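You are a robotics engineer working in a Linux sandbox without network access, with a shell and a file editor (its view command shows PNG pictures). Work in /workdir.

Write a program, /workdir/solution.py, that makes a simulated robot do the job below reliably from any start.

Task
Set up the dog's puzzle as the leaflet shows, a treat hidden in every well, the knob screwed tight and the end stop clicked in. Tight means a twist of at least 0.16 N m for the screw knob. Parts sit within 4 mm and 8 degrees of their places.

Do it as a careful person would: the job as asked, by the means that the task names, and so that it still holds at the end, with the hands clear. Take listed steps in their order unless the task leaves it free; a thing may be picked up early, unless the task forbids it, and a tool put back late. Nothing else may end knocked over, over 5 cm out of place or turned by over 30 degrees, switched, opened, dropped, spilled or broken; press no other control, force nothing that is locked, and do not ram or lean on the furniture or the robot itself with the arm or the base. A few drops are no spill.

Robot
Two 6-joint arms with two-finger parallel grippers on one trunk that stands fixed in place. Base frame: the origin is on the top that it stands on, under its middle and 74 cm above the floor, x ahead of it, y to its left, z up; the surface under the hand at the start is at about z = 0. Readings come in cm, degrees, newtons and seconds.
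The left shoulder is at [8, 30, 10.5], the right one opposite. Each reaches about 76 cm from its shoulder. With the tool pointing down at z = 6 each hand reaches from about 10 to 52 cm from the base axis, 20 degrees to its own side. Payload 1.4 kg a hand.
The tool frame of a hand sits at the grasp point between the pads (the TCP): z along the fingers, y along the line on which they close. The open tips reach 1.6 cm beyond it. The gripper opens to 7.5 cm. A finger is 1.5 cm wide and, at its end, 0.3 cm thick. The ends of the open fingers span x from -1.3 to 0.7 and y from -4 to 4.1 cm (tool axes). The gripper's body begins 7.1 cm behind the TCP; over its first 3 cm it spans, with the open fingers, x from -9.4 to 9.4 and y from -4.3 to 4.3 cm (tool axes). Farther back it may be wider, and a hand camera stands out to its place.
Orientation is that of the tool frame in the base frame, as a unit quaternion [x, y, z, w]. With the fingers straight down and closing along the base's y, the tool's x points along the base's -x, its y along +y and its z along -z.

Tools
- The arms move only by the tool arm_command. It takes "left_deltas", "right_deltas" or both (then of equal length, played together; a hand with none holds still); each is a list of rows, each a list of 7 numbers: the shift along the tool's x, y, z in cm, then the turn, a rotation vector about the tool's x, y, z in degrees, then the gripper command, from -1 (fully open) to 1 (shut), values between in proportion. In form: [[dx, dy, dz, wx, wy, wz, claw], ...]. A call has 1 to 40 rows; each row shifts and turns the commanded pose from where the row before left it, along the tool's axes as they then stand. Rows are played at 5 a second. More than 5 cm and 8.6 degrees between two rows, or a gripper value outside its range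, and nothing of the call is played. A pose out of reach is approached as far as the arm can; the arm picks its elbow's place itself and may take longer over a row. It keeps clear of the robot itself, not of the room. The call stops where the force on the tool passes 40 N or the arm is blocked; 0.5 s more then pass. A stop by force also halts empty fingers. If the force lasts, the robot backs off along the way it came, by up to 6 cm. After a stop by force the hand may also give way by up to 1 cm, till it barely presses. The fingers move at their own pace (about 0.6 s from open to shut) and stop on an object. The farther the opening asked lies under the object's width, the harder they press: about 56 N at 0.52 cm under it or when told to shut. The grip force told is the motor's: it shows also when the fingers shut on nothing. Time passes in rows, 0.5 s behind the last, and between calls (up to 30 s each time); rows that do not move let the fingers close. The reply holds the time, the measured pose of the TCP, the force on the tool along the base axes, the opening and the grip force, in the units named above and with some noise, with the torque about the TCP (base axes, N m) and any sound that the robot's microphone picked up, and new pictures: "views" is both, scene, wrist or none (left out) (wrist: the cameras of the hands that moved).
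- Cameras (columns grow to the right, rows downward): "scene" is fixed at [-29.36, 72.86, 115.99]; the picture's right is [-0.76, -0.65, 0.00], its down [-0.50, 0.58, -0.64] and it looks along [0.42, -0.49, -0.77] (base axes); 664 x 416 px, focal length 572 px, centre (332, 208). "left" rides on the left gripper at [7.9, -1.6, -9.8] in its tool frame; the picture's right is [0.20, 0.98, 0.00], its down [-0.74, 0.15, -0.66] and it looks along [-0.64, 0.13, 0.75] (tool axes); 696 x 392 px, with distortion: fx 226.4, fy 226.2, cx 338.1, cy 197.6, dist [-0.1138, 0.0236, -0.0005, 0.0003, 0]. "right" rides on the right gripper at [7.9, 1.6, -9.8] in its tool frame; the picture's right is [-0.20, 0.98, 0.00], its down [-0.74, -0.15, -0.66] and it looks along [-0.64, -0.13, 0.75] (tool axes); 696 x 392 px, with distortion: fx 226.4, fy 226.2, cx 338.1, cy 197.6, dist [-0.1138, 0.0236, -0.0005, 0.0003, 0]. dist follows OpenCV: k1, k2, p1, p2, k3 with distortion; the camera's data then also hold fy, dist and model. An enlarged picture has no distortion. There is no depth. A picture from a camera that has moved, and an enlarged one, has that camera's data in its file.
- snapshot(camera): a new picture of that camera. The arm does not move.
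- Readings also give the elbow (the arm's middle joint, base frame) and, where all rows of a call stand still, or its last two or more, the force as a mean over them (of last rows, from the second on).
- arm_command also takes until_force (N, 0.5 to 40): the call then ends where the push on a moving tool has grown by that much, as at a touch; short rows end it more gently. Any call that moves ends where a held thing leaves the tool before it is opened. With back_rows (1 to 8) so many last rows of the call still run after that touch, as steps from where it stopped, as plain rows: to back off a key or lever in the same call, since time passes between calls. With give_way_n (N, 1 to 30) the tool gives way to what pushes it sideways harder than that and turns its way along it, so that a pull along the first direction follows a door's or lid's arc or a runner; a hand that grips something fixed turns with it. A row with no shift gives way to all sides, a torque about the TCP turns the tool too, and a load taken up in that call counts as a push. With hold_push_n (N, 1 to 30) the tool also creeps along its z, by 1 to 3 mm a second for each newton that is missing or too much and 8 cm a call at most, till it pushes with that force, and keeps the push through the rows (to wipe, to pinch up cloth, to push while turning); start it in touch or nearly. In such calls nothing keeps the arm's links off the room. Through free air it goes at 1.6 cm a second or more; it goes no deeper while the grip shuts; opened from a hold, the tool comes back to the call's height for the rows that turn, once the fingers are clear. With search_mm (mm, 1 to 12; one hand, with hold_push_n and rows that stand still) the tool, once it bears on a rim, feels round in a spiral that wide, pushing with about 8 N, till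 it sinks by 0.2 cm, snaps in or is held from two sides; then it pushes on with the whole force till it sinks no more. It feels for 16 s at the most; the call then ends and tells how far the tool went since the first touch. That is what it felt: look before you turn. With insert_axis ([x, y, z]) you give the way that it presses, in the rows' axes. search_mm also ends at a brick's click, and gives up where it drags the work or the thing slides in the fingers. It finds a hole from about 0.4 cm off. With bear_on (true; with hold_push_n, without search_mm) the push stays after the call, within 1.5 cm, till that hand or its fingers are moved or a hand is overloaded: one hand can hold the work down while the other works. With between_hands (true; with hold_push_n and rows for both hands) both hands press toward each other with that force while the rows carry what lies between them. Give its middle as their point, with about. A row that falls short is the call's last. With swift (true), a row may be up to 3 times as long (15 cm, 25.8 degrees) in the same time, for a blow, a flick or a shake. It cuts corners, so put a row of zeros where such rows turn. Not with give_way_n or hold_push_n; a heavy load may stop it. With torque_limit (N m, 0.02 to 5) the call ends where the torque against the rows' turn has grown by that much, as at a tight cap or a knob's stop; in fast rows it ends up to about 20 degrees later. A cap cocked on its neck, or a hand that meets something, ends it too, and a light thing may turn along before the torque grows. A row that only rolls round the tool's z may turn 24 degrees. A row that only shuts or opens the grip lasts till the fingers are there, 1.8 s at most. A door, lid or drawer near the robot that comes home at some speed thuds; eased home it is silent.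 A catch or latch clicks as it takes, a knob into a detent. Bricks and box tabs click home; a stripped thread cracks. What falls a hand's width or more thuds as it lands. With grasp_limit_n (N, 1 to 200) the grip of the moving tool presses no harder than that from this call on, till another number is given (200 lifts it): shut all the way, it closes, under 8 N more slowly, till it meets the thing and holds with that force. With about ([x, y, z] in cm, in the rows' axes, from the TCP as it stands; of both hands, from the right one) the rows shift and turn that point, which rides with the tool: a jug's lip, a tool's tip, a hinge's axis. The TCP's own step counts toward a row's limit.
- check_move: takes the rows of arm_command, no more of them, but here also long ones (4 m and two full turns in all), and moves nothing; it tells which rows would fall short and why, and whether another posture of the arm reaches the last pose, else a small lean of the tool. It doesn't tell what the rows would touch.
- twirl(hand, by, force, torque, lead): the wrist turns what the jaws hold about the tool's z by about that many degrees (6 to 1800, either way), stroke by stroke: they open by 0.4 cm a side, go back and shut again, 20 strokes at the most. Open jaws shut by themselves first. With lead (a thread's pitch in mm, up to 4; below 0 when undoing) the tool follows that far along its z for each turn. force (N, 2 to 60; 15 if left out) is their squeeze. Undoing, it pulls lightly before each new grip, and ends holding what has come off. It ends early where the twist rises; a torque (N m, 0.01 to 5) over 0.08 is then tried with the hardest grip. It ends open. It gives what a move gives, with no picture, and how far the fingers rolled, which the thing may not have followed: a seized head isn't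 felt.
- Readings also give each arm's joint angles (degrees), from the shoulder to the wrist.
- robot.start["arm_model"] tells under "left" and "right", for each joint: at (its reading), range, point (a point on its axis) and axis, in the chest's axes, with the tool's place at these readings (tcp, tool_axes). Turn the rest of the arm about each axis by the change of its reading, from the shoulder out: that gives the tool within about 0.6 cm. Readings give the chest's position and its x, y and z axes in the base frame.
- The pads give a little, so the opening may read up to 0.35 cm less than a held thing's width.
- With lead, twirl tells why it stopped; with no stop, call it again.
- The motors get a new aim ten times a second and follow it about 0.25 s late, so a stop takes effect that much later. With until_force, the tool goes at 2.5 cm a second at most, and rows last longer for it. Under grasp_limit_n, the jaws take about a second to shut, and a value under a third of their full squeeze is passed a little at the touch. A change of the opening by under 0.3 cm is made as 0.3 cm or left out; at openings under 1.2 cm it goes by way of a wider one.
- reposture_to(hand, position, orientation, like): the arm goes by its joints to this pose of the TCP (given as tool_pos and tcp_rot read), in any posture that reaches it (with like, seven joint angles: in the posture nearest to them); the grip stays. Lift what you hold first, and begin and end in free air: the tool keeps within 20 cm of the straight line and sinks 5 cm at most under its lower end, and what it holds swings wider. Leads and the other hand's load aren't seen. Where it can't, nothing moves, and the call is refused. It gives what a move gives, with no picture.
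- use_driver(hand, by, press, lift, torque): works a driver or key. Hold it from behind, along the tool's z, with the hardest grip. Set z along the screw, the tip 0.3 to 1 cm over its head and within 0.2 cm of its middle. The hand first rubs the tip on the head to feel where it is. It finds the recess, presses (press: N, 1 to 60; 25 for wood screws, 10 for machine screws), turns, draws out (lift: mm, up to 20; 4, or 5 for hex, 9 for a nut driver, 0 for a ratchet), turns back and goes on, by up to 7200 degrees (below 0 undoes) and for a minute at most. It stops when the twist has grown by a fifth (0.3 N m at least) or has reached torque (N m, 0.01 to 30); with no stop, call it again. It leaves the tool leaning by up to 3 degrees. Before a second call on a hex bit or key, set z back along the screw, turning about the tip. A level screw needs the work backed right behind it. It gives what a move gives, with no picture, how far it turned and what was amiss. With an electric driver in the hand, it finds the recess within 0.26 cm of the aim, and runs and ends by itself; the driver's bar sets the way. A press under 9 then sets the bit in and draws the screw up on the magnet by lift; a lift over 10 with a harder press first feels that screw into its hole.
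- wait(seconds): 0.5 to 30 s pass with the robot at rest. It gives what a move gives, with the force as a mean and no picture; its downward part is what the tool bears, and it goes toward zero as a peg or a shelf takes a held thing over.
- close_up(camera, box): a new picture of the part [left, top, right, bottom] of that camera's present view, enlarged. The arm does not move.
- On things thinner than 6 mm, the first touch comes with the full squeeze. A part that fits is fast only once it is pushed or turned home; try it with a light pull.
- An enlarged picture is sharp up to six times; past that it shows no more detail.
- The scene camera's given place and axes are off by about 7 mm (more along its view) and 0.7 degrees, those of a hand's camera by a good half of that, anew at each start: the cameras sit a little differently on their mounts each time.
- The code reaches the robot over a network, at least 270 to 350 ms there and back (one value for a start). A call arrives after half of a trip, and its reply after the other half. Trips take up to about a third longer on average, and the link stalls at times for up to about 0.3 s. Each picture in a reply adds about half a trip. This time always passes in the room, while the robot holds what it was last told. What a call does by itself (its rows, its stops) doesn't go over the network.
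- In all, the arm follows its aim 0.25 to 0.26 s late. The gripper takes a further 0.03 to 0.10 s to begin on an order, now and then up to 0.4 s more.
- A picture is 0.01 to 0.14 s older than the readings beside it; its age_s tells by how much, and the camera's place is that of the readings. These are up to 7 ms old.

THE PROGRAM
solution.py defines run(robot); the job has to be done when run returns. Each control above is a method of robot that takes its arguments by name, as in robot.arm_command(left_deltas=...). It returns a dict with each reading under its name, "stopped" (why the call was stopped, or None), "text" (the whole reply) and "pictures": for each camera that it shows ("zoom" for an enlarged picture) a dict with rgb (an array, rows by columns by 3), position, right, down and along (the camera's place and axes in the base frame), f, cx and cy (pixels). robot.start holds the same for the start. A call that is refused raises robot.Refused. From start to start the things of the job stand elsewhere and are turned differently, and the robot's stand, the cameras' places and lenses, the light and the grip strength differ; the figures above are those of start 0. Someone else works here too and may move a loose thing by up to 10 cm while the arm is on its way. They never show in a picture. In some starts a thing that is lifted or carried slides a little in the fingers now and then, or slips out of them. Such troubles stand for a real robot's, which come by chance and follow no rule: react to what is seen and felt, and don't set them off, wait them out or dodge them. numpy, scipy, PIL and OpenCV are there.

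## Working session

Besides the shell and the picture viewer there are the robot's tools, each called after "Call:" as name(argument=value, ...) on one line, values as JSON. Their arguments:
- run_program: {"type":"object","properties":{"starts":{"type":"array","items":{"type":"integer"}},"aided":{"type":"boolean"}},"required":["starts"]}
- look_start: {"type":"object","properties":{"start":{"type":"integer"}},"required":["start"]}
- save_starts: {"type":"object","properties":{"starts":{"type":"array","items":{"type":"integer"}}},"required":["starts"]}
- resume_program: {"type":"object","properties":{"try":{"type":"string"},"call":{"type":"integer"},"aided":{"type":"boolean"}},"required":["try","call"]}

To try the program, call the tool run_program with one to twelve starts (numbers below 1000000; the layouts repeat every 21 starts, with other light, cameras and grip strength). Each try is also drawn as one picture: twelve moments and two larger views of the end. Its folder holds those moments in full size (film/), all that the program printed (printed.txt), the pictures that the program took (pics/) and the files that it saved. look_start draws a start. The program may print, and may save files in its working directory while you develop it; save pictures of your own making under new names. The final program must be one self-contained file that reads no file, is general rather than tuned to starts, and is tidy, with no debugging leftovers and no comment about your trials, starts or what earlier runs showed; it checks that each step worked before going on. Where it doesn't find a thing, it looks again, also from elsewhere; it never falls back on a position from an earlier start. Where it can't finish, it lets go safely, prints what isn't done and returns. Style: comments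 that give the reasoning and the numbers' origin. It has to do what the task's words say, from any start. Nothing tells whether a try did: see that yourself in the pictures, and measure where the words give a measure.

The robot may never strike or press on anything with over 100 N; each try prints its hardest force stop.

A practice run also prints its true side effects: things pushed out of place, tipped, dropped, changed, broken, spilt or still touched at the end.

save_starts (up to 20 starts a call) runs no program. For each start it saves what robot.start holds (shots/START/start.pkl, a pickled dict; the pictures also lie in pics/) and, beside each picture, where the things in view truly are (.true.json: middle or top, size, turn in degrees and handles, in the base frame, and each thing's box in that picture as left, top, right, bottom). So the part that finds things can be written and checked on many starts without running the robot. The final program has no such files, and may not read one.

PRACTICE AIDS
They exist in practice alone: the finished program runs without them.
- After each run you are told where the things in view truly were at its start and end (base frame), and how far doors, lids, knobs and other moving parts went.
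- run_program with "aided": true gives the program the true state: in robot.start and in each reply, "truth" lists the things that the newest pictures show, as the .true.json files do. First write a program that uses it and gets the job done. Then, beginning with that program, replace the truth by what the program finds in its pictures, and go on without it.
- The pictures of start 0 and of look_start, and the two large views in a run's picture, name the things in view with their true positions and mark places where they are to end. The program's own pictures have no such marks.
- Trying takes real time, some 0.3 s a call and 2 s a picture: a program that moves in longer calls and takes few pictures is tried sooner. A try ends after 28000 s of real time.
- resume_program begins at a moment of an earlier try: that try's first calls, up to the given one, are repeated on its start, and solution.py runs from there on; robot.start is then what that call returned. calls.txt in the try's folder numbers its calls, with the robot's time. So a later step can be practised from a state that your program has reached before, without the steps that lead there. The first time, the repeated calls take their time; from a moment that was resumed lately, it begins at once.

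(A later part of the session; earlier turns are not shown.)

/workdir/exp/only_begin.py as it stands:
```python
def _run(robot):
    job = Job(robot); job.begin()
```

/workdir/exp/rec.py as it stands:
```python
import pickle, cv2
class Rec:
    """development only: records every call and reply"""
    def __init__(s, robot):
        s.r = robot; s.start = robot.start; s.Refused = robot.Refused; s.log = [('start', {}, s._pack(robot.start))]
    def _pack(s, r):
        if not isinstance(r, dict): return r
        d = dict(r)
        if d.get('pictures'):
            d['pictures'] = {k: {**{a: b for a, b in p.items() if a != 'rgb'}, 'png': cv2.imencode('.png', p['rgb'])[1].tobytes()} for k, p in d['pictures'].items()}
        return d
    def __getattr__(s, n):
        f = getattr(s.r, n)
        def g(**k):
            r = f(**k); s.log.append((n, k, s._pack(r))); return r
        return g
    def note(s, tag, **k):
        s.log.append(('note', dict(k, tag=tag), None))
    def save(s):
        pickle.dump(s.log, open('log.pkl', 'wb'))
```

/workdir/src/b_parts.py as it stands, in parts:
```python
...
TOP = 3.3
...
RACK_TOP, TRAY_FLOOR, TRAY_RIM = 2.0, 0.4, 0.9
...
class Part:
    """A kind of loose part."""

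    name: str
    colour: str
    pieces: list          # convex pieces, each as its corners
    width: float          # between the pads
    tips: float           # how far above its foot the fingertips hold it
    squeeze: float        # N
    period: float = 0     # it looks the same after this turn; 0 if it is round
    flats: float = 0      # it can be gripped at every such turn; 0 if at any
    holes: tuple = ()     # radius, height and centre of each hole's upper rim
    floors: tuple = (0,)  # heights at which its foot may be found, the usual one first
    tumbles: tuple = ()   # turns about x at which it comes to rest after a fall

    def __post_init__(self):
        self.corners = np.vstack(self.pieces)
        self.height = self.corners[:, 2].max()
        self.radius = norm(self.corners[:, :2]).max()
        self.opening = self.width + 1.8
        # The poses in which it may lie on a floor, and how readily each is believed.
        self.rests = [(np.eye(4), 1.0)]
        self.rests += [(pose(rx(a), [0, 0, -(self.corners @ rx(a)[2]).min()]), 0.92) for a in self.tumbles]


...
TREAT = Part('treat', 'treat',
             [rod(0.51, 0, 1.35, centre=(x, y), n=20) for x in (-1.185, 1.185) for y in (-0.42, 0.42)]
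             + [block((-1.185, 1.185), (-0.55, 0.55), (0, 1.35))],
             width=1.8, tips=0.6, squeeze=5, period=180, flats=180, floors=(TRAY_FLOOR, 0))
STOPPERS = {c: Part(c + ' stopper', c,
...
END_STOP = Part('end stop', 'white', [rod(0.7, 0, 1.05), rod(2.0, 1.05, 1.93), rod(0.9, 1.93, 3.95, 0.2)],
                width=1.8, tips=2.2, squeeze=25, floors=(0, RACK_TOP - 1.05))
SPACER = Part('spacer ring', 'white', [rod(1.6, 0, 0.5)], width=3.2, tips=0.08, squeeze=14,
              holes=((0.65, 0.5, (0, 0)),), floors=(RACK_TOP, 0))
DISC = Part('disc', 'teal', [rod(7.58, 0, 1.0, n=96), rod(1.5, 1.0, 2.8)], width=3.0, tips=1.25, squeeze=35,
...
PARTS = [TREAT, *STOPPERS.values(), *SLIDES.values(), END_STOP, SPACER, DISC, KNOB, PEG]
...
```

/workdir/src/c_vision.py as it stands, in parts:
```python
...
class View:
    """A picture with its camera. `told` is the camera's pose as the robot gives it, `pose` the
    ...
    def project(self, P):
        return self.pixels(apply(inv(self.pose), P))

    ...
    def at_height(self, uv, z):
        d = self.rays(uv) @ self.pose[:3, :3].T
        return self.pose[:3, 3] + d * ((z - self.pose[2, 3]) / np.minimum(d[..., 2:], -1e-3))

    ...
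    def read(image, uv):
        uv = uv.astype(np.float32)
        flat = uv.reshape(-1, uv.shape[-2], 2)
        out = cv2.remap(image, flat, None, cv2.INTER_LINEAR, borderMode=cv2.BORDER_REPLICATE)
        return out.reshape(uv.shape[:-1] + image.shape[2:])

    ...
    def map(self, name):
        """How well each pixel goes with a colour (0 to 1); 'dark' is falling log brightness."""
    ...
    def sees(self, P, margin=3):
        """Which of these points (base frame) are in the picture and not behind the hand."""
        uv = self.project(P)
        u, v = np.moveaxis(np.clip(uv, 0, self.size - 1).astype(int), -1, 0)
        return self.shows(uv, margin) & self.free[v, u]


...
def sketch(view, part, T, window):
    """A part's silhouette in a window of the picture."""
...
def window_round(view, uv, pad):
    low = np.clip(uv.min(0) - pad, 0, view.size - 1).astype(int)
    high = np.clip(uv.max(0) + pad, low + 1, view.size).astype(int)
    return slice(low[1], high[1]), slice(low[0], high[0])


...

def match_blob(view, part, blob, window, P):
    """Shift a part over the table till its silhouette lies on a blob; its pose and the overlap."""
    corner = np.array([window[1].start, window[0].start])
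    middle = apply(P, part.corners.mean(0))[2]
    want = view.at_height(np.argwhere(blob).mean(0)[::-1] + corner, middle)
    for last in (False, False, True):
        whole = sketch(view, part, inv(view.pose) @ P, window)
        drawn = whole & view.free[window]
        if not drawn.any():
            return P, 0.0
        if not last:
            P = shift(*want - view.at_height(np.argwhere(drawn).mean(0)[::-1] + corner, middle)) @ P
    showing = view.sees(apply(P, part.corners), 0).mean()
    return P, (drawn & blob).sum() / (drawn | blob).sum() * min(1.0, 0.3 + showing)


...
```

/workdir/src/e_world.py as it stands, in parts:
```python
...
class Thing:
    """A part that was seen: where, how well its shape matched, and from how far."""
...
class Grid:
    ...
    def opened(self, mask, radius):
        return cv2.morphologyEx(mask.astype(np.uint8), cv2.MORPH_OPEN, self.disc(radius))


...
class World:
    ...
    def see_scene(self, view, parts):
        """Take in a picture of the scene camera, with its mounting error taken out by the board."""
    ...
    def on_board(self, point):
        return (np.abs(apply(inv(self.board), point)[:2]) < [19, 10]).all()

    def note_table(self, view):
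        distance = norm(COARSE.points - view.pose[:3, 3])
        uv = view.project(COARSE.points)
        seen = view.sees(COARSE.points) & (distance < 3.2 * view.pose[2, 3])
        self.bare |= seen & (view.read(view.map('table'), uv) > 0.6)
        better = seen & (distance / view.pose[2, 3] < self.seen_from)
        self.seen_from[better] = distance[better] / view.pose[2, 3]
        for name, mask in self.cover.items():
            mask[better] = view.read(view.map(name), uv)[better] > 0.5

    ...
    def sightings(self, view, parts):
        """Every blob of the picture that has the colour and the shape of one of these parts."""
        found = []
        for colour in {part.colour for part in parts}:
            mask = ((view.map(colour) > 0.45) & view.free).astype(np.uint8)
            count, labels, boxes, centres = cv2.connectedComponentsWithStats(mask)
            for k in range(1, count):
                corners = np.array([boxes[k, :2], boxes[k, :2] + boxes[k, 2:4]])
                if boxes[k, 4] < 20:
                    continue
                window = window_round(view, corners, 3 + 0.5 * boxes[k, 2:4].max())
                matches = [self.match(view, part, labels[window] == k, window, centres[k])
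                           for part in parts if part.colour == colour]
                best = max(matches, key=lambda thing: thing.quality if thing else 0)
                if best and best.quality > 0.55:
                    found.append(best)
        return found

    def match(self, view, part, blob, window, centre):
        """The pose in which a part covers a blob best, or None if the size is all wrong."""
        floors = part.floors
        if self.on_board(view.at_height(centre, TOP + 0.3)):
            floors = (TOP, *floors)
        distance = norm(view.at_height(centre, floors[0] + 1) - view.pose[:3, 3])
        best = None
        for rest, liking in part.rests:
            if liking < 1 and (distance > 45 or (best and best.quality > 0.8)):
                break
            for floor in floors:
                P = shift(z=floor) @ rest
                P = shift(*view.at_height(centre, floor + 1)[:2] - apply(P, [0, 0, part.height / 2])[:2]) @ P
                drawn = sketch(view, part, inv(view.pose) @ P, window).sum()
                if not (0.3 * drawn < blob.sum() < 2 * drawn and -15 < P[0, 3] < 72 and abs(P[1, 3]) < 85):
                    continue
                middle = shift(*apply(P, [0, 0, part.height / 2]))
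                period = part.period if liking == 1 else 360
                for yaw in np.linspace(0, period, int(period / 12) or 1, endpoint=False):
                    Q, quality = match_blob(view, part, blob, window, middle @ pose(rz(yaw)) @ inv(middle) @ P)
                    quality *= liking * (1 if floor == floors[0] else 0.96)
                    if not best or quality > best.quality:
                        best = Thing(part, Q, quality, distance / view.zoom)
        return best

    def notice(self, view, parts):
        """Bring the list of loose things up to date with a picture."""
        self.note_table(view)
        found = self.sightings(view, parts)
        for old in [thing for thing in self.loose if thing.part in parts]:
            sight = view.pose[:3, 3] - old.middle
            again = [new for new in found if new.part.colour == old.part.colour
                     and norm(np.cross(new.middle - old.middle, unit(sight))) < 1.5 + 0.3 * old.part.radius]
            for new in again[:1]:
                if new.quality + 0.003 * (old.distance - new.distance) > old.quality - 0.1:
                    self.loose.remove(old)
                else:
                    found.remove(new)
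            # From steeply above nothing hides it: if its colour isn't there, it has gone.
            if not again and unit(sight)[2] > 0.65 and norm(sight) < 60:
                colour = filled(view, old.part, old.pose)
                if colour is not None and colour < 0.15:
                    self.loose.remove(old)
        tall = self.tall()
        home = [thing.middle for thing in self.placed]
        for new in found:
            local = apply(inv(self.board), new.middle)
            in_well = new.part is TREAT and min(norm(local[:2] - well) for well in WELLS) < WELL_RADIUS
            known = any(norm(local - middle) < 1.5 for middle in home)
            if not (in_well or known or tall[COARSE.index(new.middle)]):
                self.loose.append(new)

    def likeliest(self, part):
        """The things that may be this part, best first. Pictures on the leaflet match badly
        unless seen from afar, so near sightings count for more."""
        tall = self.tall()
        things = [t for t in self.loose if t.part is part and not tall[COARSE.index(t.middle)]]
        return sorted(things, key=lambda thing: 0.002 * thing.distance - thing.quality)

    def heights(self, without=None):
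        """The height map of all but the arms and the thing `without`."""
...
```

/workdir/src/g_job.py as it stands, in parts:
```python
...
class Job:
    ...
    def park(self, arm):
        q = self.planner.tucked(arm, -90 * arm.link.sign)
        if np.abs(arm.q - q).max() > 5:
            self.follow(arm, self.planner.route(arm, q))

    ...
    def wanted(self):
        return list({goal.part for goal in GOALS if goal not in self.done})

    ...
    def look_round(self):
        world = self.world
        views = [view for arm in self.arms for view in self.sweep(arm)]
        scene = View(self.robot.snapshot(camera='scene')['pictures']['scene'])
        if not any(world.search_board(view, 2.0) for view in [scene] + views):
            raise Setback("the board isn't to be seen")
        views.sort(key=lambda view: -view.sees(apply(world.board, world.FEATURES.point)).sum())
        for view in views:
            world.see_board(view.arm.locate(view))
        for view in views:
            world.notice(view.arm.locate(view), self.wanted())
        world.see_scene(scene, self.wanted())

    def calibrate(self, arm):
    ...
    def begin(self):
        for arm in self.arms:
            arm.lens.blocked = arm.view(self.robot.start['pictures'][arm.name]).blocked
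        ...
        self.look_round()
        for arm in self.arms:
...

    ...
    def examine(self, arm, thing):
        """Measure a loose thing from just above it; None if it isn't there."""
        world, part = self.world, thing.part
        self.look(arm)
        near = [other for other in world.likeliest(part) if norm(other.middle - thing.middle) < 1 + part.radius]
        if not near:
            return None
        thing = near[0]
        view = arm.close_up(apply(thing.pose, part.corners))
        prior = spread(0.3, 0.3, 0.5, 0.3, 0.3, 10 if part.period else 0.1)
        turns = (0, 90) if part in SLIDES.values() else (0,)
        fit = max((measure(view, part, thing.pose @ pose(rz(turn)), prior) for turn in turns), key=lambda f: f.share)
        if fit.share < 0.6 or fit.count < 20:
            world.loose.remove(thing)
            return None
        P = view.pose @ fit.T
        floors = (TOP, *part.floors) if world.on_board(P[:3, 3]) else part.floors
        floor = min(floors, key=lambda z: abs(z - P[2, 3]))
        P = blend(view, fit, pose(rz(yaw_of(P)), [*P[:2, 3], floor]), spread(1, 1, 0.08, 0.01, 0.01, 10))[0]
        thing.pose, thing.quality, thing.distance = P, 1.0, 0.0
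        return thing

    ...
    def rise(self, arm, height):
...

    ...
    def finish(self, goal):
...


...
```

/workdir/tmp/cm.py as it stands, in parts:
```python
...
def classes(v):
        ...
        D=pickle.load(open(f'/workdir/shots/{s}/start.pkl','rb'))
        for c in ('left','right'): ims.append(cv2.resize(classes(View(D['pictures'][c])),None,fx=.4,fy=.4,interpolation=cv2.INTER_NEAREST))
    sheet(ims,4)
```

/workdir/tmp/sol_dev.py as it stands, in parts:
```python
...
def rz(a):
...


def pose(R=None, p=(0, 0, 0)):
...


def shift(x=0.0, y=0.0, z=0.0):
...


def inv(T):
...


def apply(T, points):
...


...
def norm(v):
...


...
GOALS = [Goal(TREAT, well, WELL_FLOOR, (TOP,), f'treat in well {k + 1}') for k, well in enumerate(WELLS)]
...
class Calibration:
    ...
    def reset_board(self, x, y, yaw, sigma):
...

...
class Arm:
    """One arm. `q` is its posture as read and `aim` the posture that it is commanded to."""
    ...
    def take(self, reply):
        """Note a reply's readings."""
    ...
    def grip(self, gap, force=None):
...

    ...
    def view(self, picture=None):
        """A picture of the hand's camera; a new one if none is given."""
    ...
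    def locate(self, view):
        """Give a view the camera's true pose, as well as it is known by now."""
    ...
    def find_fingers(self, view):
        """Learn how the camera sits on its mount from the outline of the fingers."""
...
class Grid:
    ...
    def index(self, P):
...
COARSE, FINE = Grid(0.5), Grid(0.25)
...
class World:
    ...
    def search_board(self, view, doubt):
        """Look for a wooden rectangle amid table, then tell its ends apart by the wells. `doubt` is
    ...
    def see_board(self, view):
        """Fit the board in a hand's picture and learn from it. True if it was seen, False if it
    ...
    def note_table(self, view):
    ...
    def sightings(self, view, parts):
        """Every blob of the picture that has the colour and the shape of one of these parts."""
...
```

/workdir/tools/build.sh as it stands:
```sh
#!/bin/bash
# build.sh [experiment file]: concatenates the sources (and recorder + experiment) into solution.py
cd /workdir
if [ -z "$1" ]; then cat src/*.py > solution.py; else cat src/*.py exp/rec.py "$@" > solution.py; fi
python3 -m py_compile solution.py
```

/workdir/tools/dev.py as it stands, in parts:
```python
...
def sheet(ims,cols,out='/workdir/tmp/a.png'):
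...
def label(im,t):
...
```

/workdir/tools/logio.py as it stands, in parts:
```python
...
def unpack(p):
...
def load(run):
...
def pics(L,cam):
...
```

```bash
cd /workdir && cat > tools/replay.py <<'E'
from dev import *
import types
def views_of(run,upto=None):
    """calibrated views of a run's log"""
    L=load(run); fix=lambda r:dict(r,pictures={k:unpack(p) for k,p in (r.get('pictures') or {}).items()})
    st=fix(L[0][2]); W=World(); R=types.SimpleNamespace(start=st); arms={n:Arm(R,n,W.calibration) for n in('left','right')}
    for n,a in arms.items(): a.find_fingers(a.view(st['pictures'][n]))
    truth=[]; V=[]; scenes=[]
    for n,k,r in L[:upto]:
        if n=='note': continue
        r=fix(r)
        for t in r.get('truth') or []:
            if 'centre' in t and not any(t['name']==u['name'] and norm(np.subtract(t['centre'],u['centre']))<.3 for u in truth): truth.append(t)
        if n=='start': continue
        for name,a in arms.items():
            if name+'_deltas' in k: a.take(r)
            if name in r['pictures']: V.append(a.view(r['pictures'][name]))
        if 'scene' in r['pictures']: scenes.append(View(r['pictures']['scene']))
    b=[t for t in truth if 'board' in t['name']]
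    if b: W.calibration.reset_board(*b[0]['centre'][:2],b[0]['yaw'],.05)
    else: any(W.search_board(v,2) for v in scenes+V)
    for v in sorted(V,key=lambda v:-v.sees(apply(W.board,W.FEATURES.point)).sum()): W.see_board(v.arm.locate(v))
    for v in V: v.arm.locate(v)
    return W,arms,V,scenes,truth
E
cat > tmp/t1.py <<'E'
import sys; sys.path[:0]=['/workdir/tools','/workdir/tmp']
from replay import *
from cm import classes
W,arms,V,S_,tr=views_of('009_start0')
print(W.calibration.x[3:].reshape(-1,6))
sheet([cv2.resize(np.vstack([v.rgb.astype(np.uint8),classes(v)]),None,fx=.7,fy=.7,interpolation=cv2.INTER_AREA) for v in (V[0],V[1],V[8],V[13])],4)
E
python3 tmp/t1.py && python3 tools/mont.py tmp/b.png 3 0.9 runs/009_start*/dbg/001.jpg
```

```text
[[ 0.468  0.518 -0.667  3.991  0.31  -1.458]
 [ 0.     0.041  0.027  0.433  1.857  0.635]
 [-0.089 -0.027  0.044 -0.042 -0.048 -0.12 ]
 [ 1.095  0.082 -0.468  0.087 -0.915  0.097]
 [-0.041 -0.045 -0.02   0.015 -0.011  0.017]
 [ 0.035  0.052  0.163 -0.115 -0.43  -0.001]
 [-0.15   0.283 -0.397  1.547 -2.001 -2.512]
 [ 0.     0.027  0.035  0.295  1.323  0.609]
 [-0.169 -0.031  0.049 -0.017 -0.007 -0.041]
 [ 0.761 -0.156 -0.271 -0.201 -0.797 -0.057]
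 [-0.04  -0.    -0.008  0.009 -0.003 -0.003]
 [-0.406 -0.137  0.135  0.033 -0.288 -0.16 ]]
```

View /workdir/tmp/a.png

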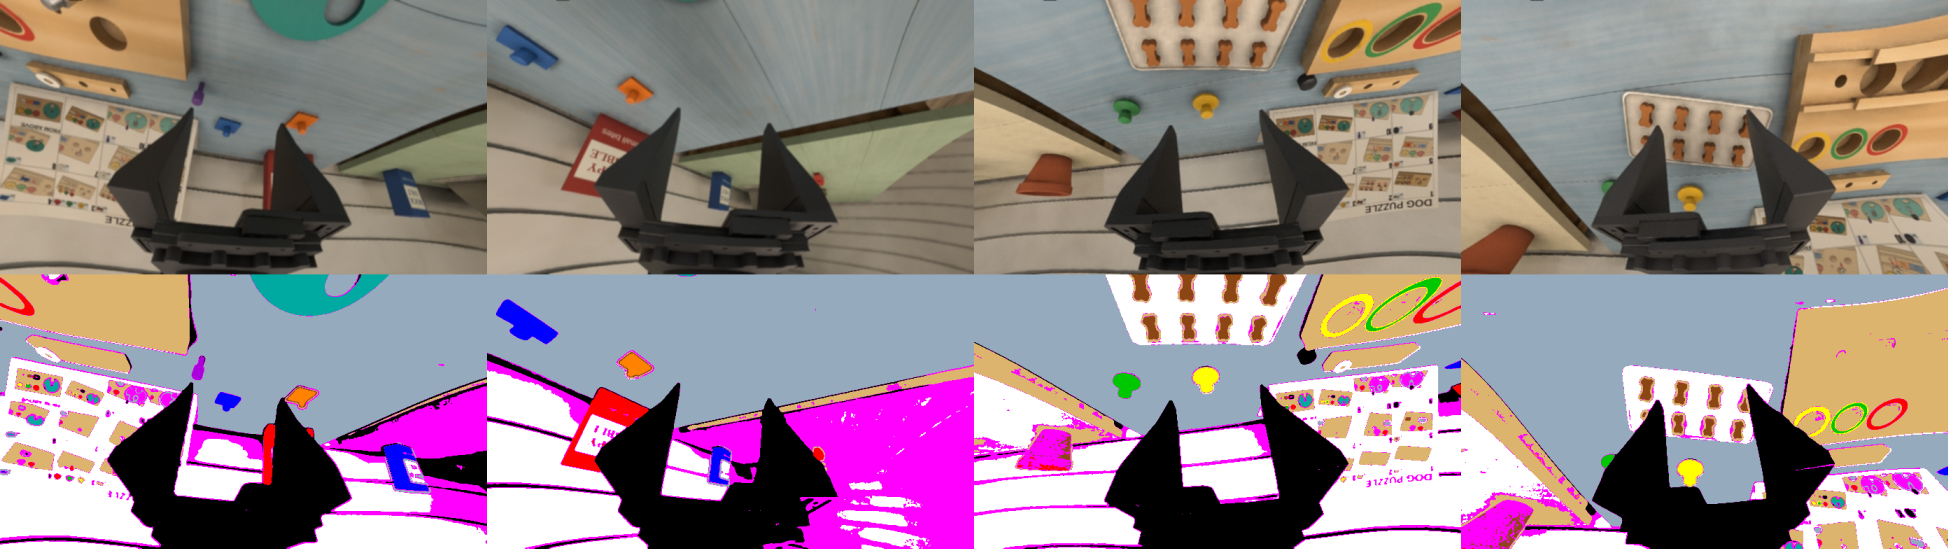

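View /workdir/tmp/b.png

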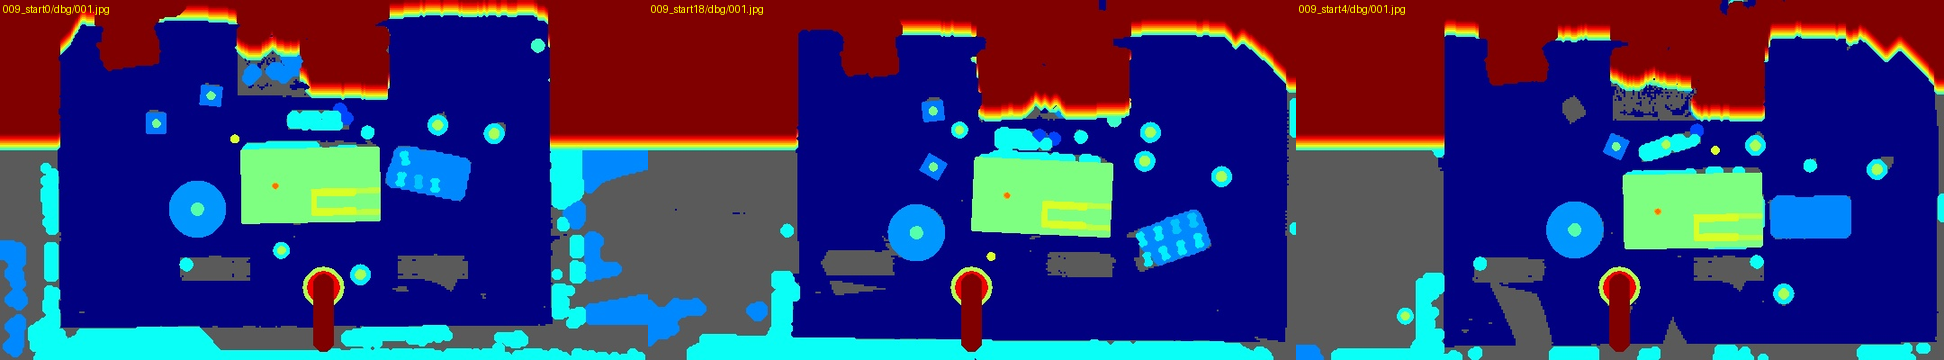

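```bash
cd /workdir && cat > tmp/t1.py <<'E'
import sys; sys.path[:0]=['/workdir/tools','/workdir/tmp']
from replay import *
from cm import classes
ims=[]
for run,pt in (('009_start0',(56,10)),('009_start4',(50,-8))):
    W,arms,V,S_,tr=views_of(run)
    for i,v in enumerate(V+S_):
        w=World(); w.note_table(v); k=COARSE.index(np.array(pt)); m=w.bare[k[0]-6:k[0]+6,k[1]-6:k[1]+6].mean()
        if m>.05: print(run,i,m,v.white); ims.append(cv2.resize(np.vstack([v.rgb.astype(np.uint8),classes(v)]),None,fx=.8,fy=.8,interpolation=cv2.INTER_AREA))
sheet(ims[:3],3)
E
python3 tmp/t1.py
```

```text
009_start0 0 0.1527777777777778 [137. 145. 142.]
009_start0 8 0.20833333333333334 [130. 139. 139.]
009_start0 13 0.14583333333333334 [130. 139. 139.]
009_start0 15 0.1527777777777778 [130. 139. 139.]
009_start0 17 0.13194444444444445 [137. 145. 142.]
009_start0 18 0.16666666666666666 [137. 145. 142.]
009_start0 21 0.22916666666666666 [130. 139. 139.]
009_start0 23 0.1597222222222222 [130. 139. 139.]
009_start0 24 0.6458333333333334 [157. 162. 161.]
009_start4 0 0.22916666666666666 [153. 174. 188.]
009_start4 5 0.2222222222222222 [153. 174. 188.]
009_start4 7 0.1527777777777778 [153. 174. 188.]
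009_start4 8 0.10416666666666667 [155. 172. 186.]
009_start4 15 0.05555555555555555 [155. 172. 186.]
009_start4 17 0.10416666666666667 [153. 174. 188.]
009_start4 18 0.1111111111111111 [153. 174. 188.]
009_start4 19 0.1111111111111111 [153. 174. 188.]
009_start4 20 0.06944444444444445 [155. 172. 186.]
009_start4 22 0.1111111111111111 [155. 172. 186.]
009_start4 23 0.06944444444444445 [155. 172. 186.]
```

```bash
cd /workdir && cat > tmp/t1.py <<'E'
import sys; sys.path[:0]=['/workdir/tools','/workdir/tmp']
from replay import *
from cm import classes
ims=[]
for run in ('009_start0','009_start4','009_start18'):
    L=load(run); v=View(unpack(pics(L,'scene')[-1][1]['pictures']['scene']))
    ims.append(np.vstack([v.rgb.astype(np.uint8),classes(v)]))
sheet(ims,3)
E
python3 tmp/t1.py
```

```text
(no output)
```

View /workdir/tmp/a.png

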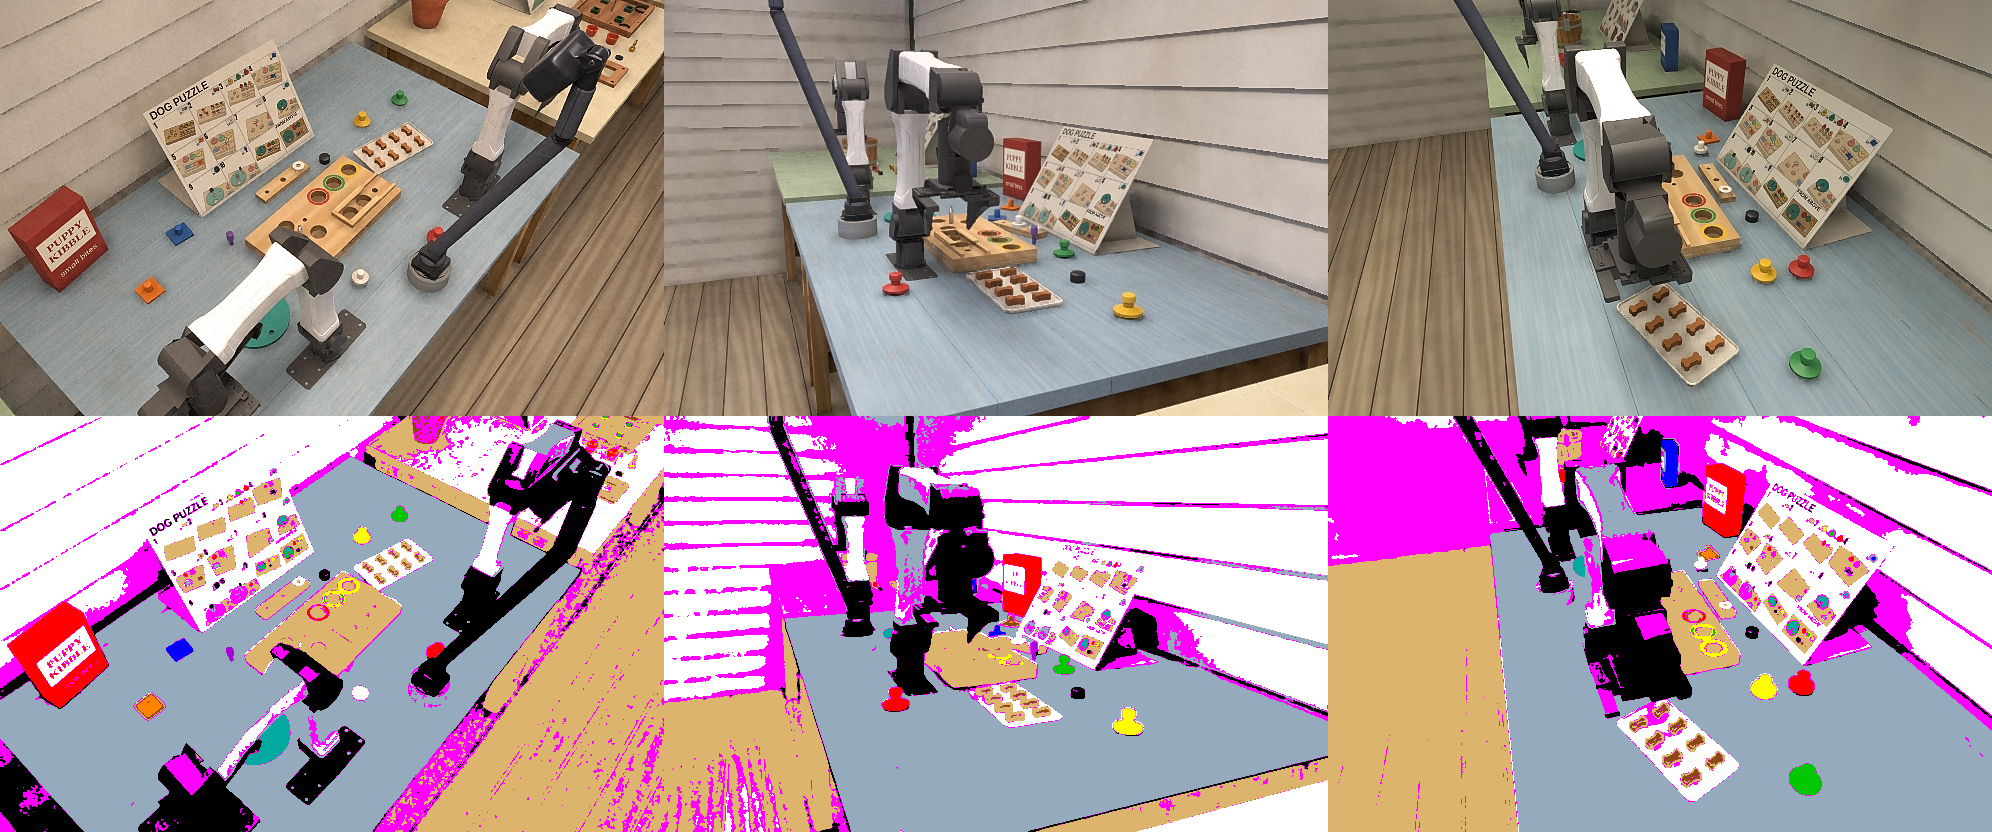

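```bash
cd /workdir && python3 - <<'E'
s=open('src/b_parts.py').read()
s=s.replace('''    floors: tuple = (0,)  # heights at which its foot may be found, the usual one first
''','''    perch: tuple = ()     # the colour of what it may lie on other than the table, and its foot's height there
''')
s=s.replace("floors=(TRAY_FLOOR, 0))","perch=('white', TRAY_FLOOR))").replace("floors=(0, RACK_TOP - 1.05))","perch=('wood', RACK_TOP - 1.05))").replace("floors=(RACK_TOP, 0))","perch=('wood', RACK_TOP))")
open('src/b_parts.py','w').write(s)

s=open('src/c_vision.py').read()
s=s.replace('''def match_blob(view''','''def grown(view, core, window):
    """Blur mixes a thing's rim into other colours. This is its blob out to where the mix is even,
    and the band round it."""
    rgb = view.rgb[window]
    near, far = (cv2.dilate(core.astype(np.uint8), np.ones((n, n), np.uint8)) > 0 for n in (5, 11))
    inner, outer = (cv2.GaussianBlur(rgb * m, (0, 0), 2.5) / (cv2.GaussianBlur(m, (0, 0), 2.5)[..., None] + 1e-6)
                    for m in (core[..., None].astype(np.float32), (~near)[..., None].astype(np.float32)))
    free = view.free[window]
    return (core | near & (norm(rgb - inner) < norm(rgb - outer))) & free, far & ~near & free


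def match_blob(view''')
open('src/c_vision.py','w').write(s)

s=open('src/e_world.py').read()
s=s.replace('''        self.bare |= seen & (view.read(view.map('table'), uv) > 0.6)
''','''        self.bare |= COARSE.opened(seen & (view.read(view.map('table'), uv) > 0.6), 1) > 0
''')
s=s.replace('''                window = window_round(view, corners, 3 + 0.5 * boxes[k, 2:4].max())
                matches = [self.match(view, part, labels[window] == k, window, centres[k])
''','''                window = window_round(view, corners, 6 + 0.5 * boxes[k, 2:4].max())
                blob, band = grown(view, labels[window] == k, window)
                matches = [self.match(view, part, blob, band, window, centres[k])
''')
a=s.index('    def match(self'); b=s.index('    def notice(')
s=s[:a]+'''    def floors(self, part, point):
        """What a part may lie on near a point: each floor's colour and the foot's height."""
        floors = [('table', 0.0)] + ([part.perch] if part.perch else [])
        return floors + [('wood', TOP)] * bool(self.on_board(point))

    def match(self, view, part, blob, band, window, centre):
        """The pose in which a part covers a blob best, or None if the size is all wrong."""
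        distance = norm(view.at_height(centre, 1) - view.pose[:3, 3])
        best = None
        for rest, liking in part.rests:
            if liking < 1 and (distance > 45 or (best and best.quality > 0.8)):
                break
            for colour, floor in self.floors(part, view.at_height(centre, TOP + 0.3)):
                P = shift(z=floor) @ rest
                P = shift(*view.at_height(centre, floor + 1)[:2] - apply(P, [0, 0, part.height / 2])[:2]) @ P
                drawn = sketch(view, part, inv(view.pose) @ P, window).sum()
                if not (0.3 * drawn < blob.sum() < 2 * drawn and -15 < P[0, 3] < 72 and abs(P[1, 3]) < 85):
                    continue
                support = 0.75 + 0.25 * min(view.map(colour)[window][band].sum() / (0.3 * band.sum() + 1), 1)
                middle = shift(*apply(P, [0, 0, part.height / 2]))
                period = part.period if liking == 1 else 360
                for yaw in np.linspace(0, period, int(period / 12) or 1, endpoint=False):
                    Q, quality = match_blob(view, part, blob, window, middle @ pose(rz(yaw)) @ inv(middle) @ P)
                    if not best or quality * liking * support > best.quality:
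                        best = Thing(part, Q, quality * liking * support, distance / view.zoom)
        return best

'''+s[b:]
open('src/e_world.py','w').write(s)

s=open('src/g_job.py').read()
s=s.replace('''        floors = (TOP, *part.floors) if world.on_board(P[:3, 3]) else part.floors
        floor = min(floors, key=lambda z: abs(z - P[2, 3]))
''','''        floor = min((z for _, z in world.floors(part, P[:3, 3])), key=lambda z: abs(z - P[2, 3]))
''')
s=s.replace('''        scene = View(self.robot.snapshot(camera='scene')['pictures']['scene'])
        if not any(world.search_board(view, 2.0) for view in [scene] + views):
''','''        views.sort(key=lambda view: -(view.map('wood')[:250] * view.free[:250]).sum())
        if not any(world.search_board(view, 2.0) for view in views):
''')
s=s.replace('''        world.see_scene(scene, self.wanted())
''','')
open('src/g_job.py','w').write(s)
E
cat > tmp/t2.py <<'E'
import sys,time; sys.path[:0]=['/workdir/tools','/workdir/tmp']
from replay import *
ims=[]
for run in sys.argv[1:]:
    W,arms,V,S_,tr=views_of(run); t0=time.time()
    for v in V: W.notice(v,PARTS)
    out=[]
    for p in PARTS:
        T=[t for t in tr if p.name in t['name']]; ths=W.likeliest(p); n=8 if p is TREAT else 1
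        for i,f in enumerate(ths):
            d=min([norm(f.middle-t['centre']) for t in T] or [-1])
            flag='' if 0<=d<.8 else ('?' if d<0 else '!%.1f'%d)
            if i>=n: flag='(x)' if flag else '(dup)'
            out.append(f"{p.name[:3] if i==0 else ''}{f.quality*100:.0f}{flag}")
        if len(ths)<n: out.append(f'MISSING-{p.name}')
    print(run,'%.0fs'%(time.time()-t0),' '.join(out),flush=True)
    h=W.heights().widened[0]; im=cv2.applyColorMap(np.clip(np.sqrt(h)*70,0,255).astype(np.uint8),cv2.COLORMAP_JET)[...,::-1].copy()
    im[cv2.resize((~W.bare).astype(np.uint8),h.shape[::-1],interpolation=0)*(h==0)>0]=90
    cv2.imwrite(f'/workdir/tmp/map_{run}.png',label(cv2.resize(im[::-1,::-1],None,fx=.66,fy=.66),run)[...,::-1])
E
python3 tmp/t2.py 009_start0 009_start4 009_start18; tools/build.sh exp/trace.py exp/only_begin.py
```

```text
009_start0 12s tre88 86 81 83 77 76 76 74 56(x) red92 gre95 yel94 blu90 ora89 end86? 56(x) 58(x) MISSING-spacer ring dis97 scr87? 62(x) loc92?
009_start4 14s tre79 79 75 70 69 67 64 62 red96 gre91 yel90 blu93 ora79 end75? 58(x) 60(x) 59(x) spa87 dis94 scr90? 78(x) 69(x) loc85
009_start18 15s tre91 89 89 87 88 86 86 75 red91 gre95 yel93 blu92 ora89 end85? spa64!4.1 60(x) 58(x) dis93 scr89? 60(x) 60(x) loc93?
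```

```bash
cd /workdir && cat > tmp/t3.py <<'E'
import sys,time; sys.path[:0]=['/workdir/tools','/workdir/tmp']
from replay import *
from cm import classes
ims=[]; name=sys.argv[1]; part=[p for p in PARTS if p.name==name][0]
for run in sys.argv[2:]:
    W,arms,V,S_,tr=views_of(run); t=[t for t in tr if name in t['name']][0]; c=np.array(t['centre']); n=0
    for i,v in enumerate(V):
        if v.sees(c[None],22)[0] and norm(c-v.pose[:3,3])<45 and n<8:
            u=v.project(c).astype(int); w=(slice(u[1]-22,u[1]+22),slice(u[0]-22,u[0]+22)); n+=1
            F=[f for f in W.sightings(v,[part]) if norm(f.middle-c)<6]
            im=cv2.resize(np.vstack([v.rgb[w].astype(np.uint8),classes(v)[w]]),None,fx=4,fy=4,interpolation=0)
            ims.append(label(im,f'{i} '+' '.join('%.2f z%.0f'%(f.quality,f.pose[2,3]) for f in F)))
sheet(ims,8)
E
python3 tmp/t3.py "spacer ring" 009_start0 009_start18
```

```text
(no output)
```

View /workdir/tmp/a.png

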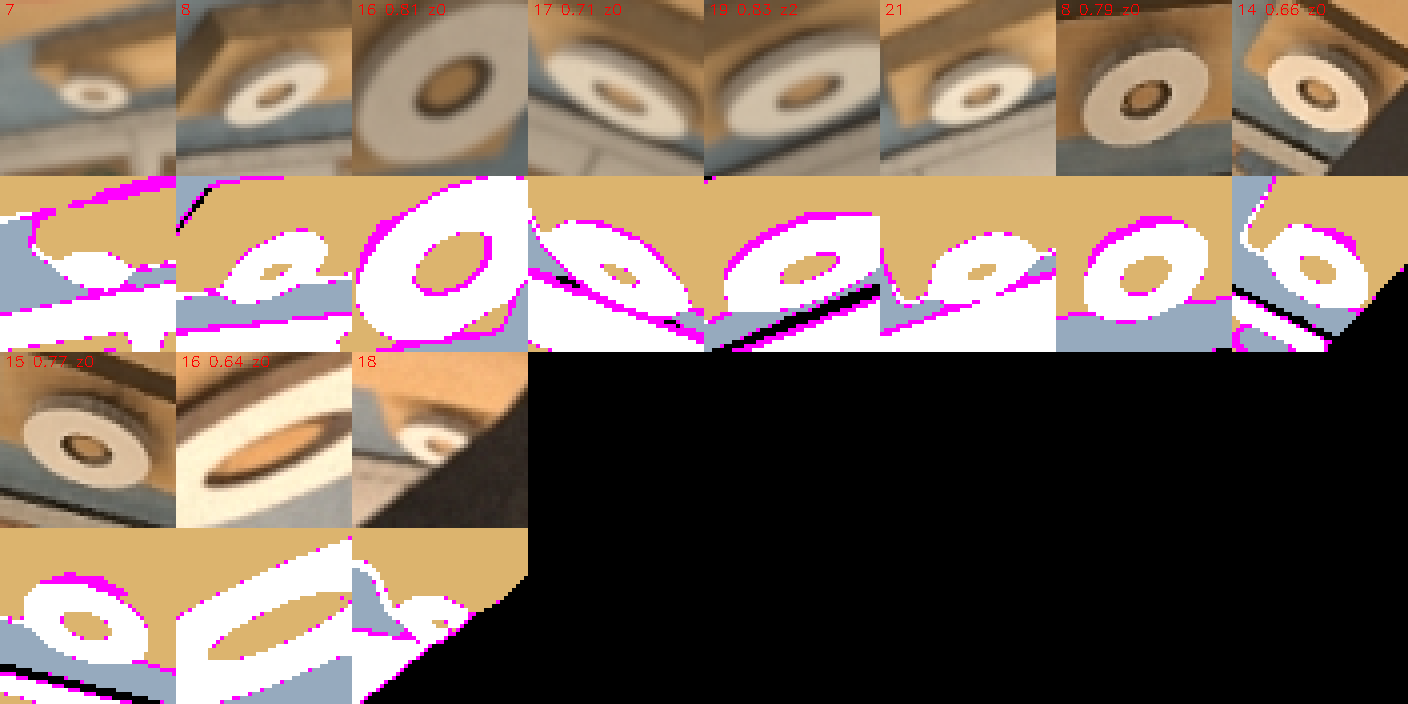

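```bash
cd /workdir && python3 - <<'E'
s=open('src/e_world.py').read()
s=s.replace('''            count, labels, boxes, centres = cv2.connectedComponentsWithStats(mask)
''','''            # Where two other colours meet, their mix makes thin lines of this one.
            mask = cv2.morphologyEx(mask, cv2.MORPH_OPEN, np.ones((3, 3), np.uint8))
            count, labels, boxes, centres = cv2.connectedComponentsWithStats(mask)
''')
s=s.replace('''                support = 0.75 + 0.25 * min(view.map(colour)[window][band].sum() / (0.3 * band.sum() + 1), 1)
''','''                # The floor's colour should surround it; a perch is narrow, so less of that will do.
                share = view.map(colour)[window][band].sum() / (band.sum() + 1)
                support = 0.7 + 0.3 * min(share / (0.4 if floor else 0.7), 1)
''')
open('src/e_world.py','w').write(s)
E
python3 tmp/t2.py 009_start0 009_start4 009_start18
cat > exp/some.py <<'E'
def _run(robot):
    job = Job(robot); job.begin()
    for goal in [GOALS[i] for i in SOME]:
        try: job.finish(goal)
        except Setback:
            for arm in job.arms:
                if arm.held or arm.gap < 2:
                    arm.held = None; arm.grip(arm.gap + 1.5); job.rise(arm, 4)
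    for arm in job.arms: job.park(arm)
E
echo "SOME=[0,3,5,8,11,12,13,14,15,16,17]" > exp/which.py; tools/build.sh exp/trace.py exp/some.py exp/which.py
```

```text
009_start0 12s tre87 84 82 79 76 75 74 74 56(x) red92 gre96 yel94 blu89 ora81 end86? MISSING-spacer ring dis97 scr87? 62(x) 66(x) loc92?
009_start4 12s tre79 78 75 71 71 67 62 57 59(x) red96 gre91 yel90 blu93 ora81 end87? 61(x) spa87 dis94 scr86? 76(x) 69(x) loc84
009_start18 12s tre89 88 88 86 84 84 83 75 red91 gre95 yel93 blu92 ora80 end85? spa58 dis93 scr88? 57(x) loc91?
```

Call:
run_program(starts=[0], aided=true)

```text
start 0: the program ran to its end; ended at 811 s after 231 calls; force stops 1, the hardest at 40 N; side effects: none; picture: runs/010_start0/film.png
truly, at the start (base frame, cm): dog puzzle board middle [29.1, 3.5, 3.9], turned -89.0 degrees; bone shaped treat middle [30.9, -21.6, 1.1], turned -15.0 degrees; bone shaped treat middle [29.8, -26.4, 1.1], turned -9.0 degrees; bone shaped treat middle [28.7, -31.1, 1.1], turned -17.0 degrees; bone shaped treat middle [27.6, -35.9, 1.1], turned -21.0 degrees; bone shaped treat middle [36.2, -22.8, 1.1], turned -5.0 degrees; bone shaped treat middle [35.1, -27.6, 1.1], turned -12.0 degrees; bone shaped treat middle [33.9, -32.4, 1.1], turned -11.0 degrees; bone shaped treat middle [32.8, -37.1, 1.1], turned -12.0 degrees; red stopper middle [4.3, -10.3, 2.0], turned 16.0 degrees; green stopper middle [42.9, -47.4, 2.0], turned -100.0 degrees; yellow stopper middle [45.5, -32.0, 2.0], turned -9.0 degrees; blue slide middle [54.2, 30.8, 1.6], turned 80.0 degrees; orange slide middle [46.7, 46.1, 1.6], turned 177.0 degrees; spacer ring middle [46.4, -4.9, 2.3], turned -92.0 degrees; puzzle disc middle [22.9, 34.9, 1.4], turned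 143.0 degrees
truly, at the end (base frame, cm): dog puzzle board middle [29.5, 5.2, 3.9], turned -89.0 degrees; bone shaped treat middle [30.9, -21.6, 1.1], turned -15.0 degrees; bone shaped treat middle [28.7, -31.1, 1.1], turned -17.0 degrees; bone shaped treat middle [34.9, 2.1, 1.9], turned 91.0 degrees; bone shaped treat middle [36.2, -22.8, 1.1], turned -5.0 degrees; bone shaped treat middle [35.1, -27.6, 1.1], turned -12.0 degrees; bone shaped treat middle [33.9, -32.4, 1.1], turned -11.0 degrees; bone shaped treat middle [25.0, 1.2, 1.9], turned 91.0 degrees; red stopper middle [1.5, -16.2, 2.0], turned 17.0 degrees; green stopper middle [42.9, -47.4, 2.0], turned -100.0 degrees; yellow stopper middle [45.5, -32.0, 2.0], turned -9.0 degrees; blue slide middle [25.1, -11.6, 4.9], turned -89.0 degrees; orange slide middle [46.7, 46.1, 1.6], turned 178.0 degrees; spacer ring middle [46.4, -4.9, 2.3], turned -92.0 degrees; puzzle disc middle [29.4, 15.0, 4.7], turned -92.0 degrees; locking peg middle [23.1, 11.5, 5.2], turned 88.0 degrees
```

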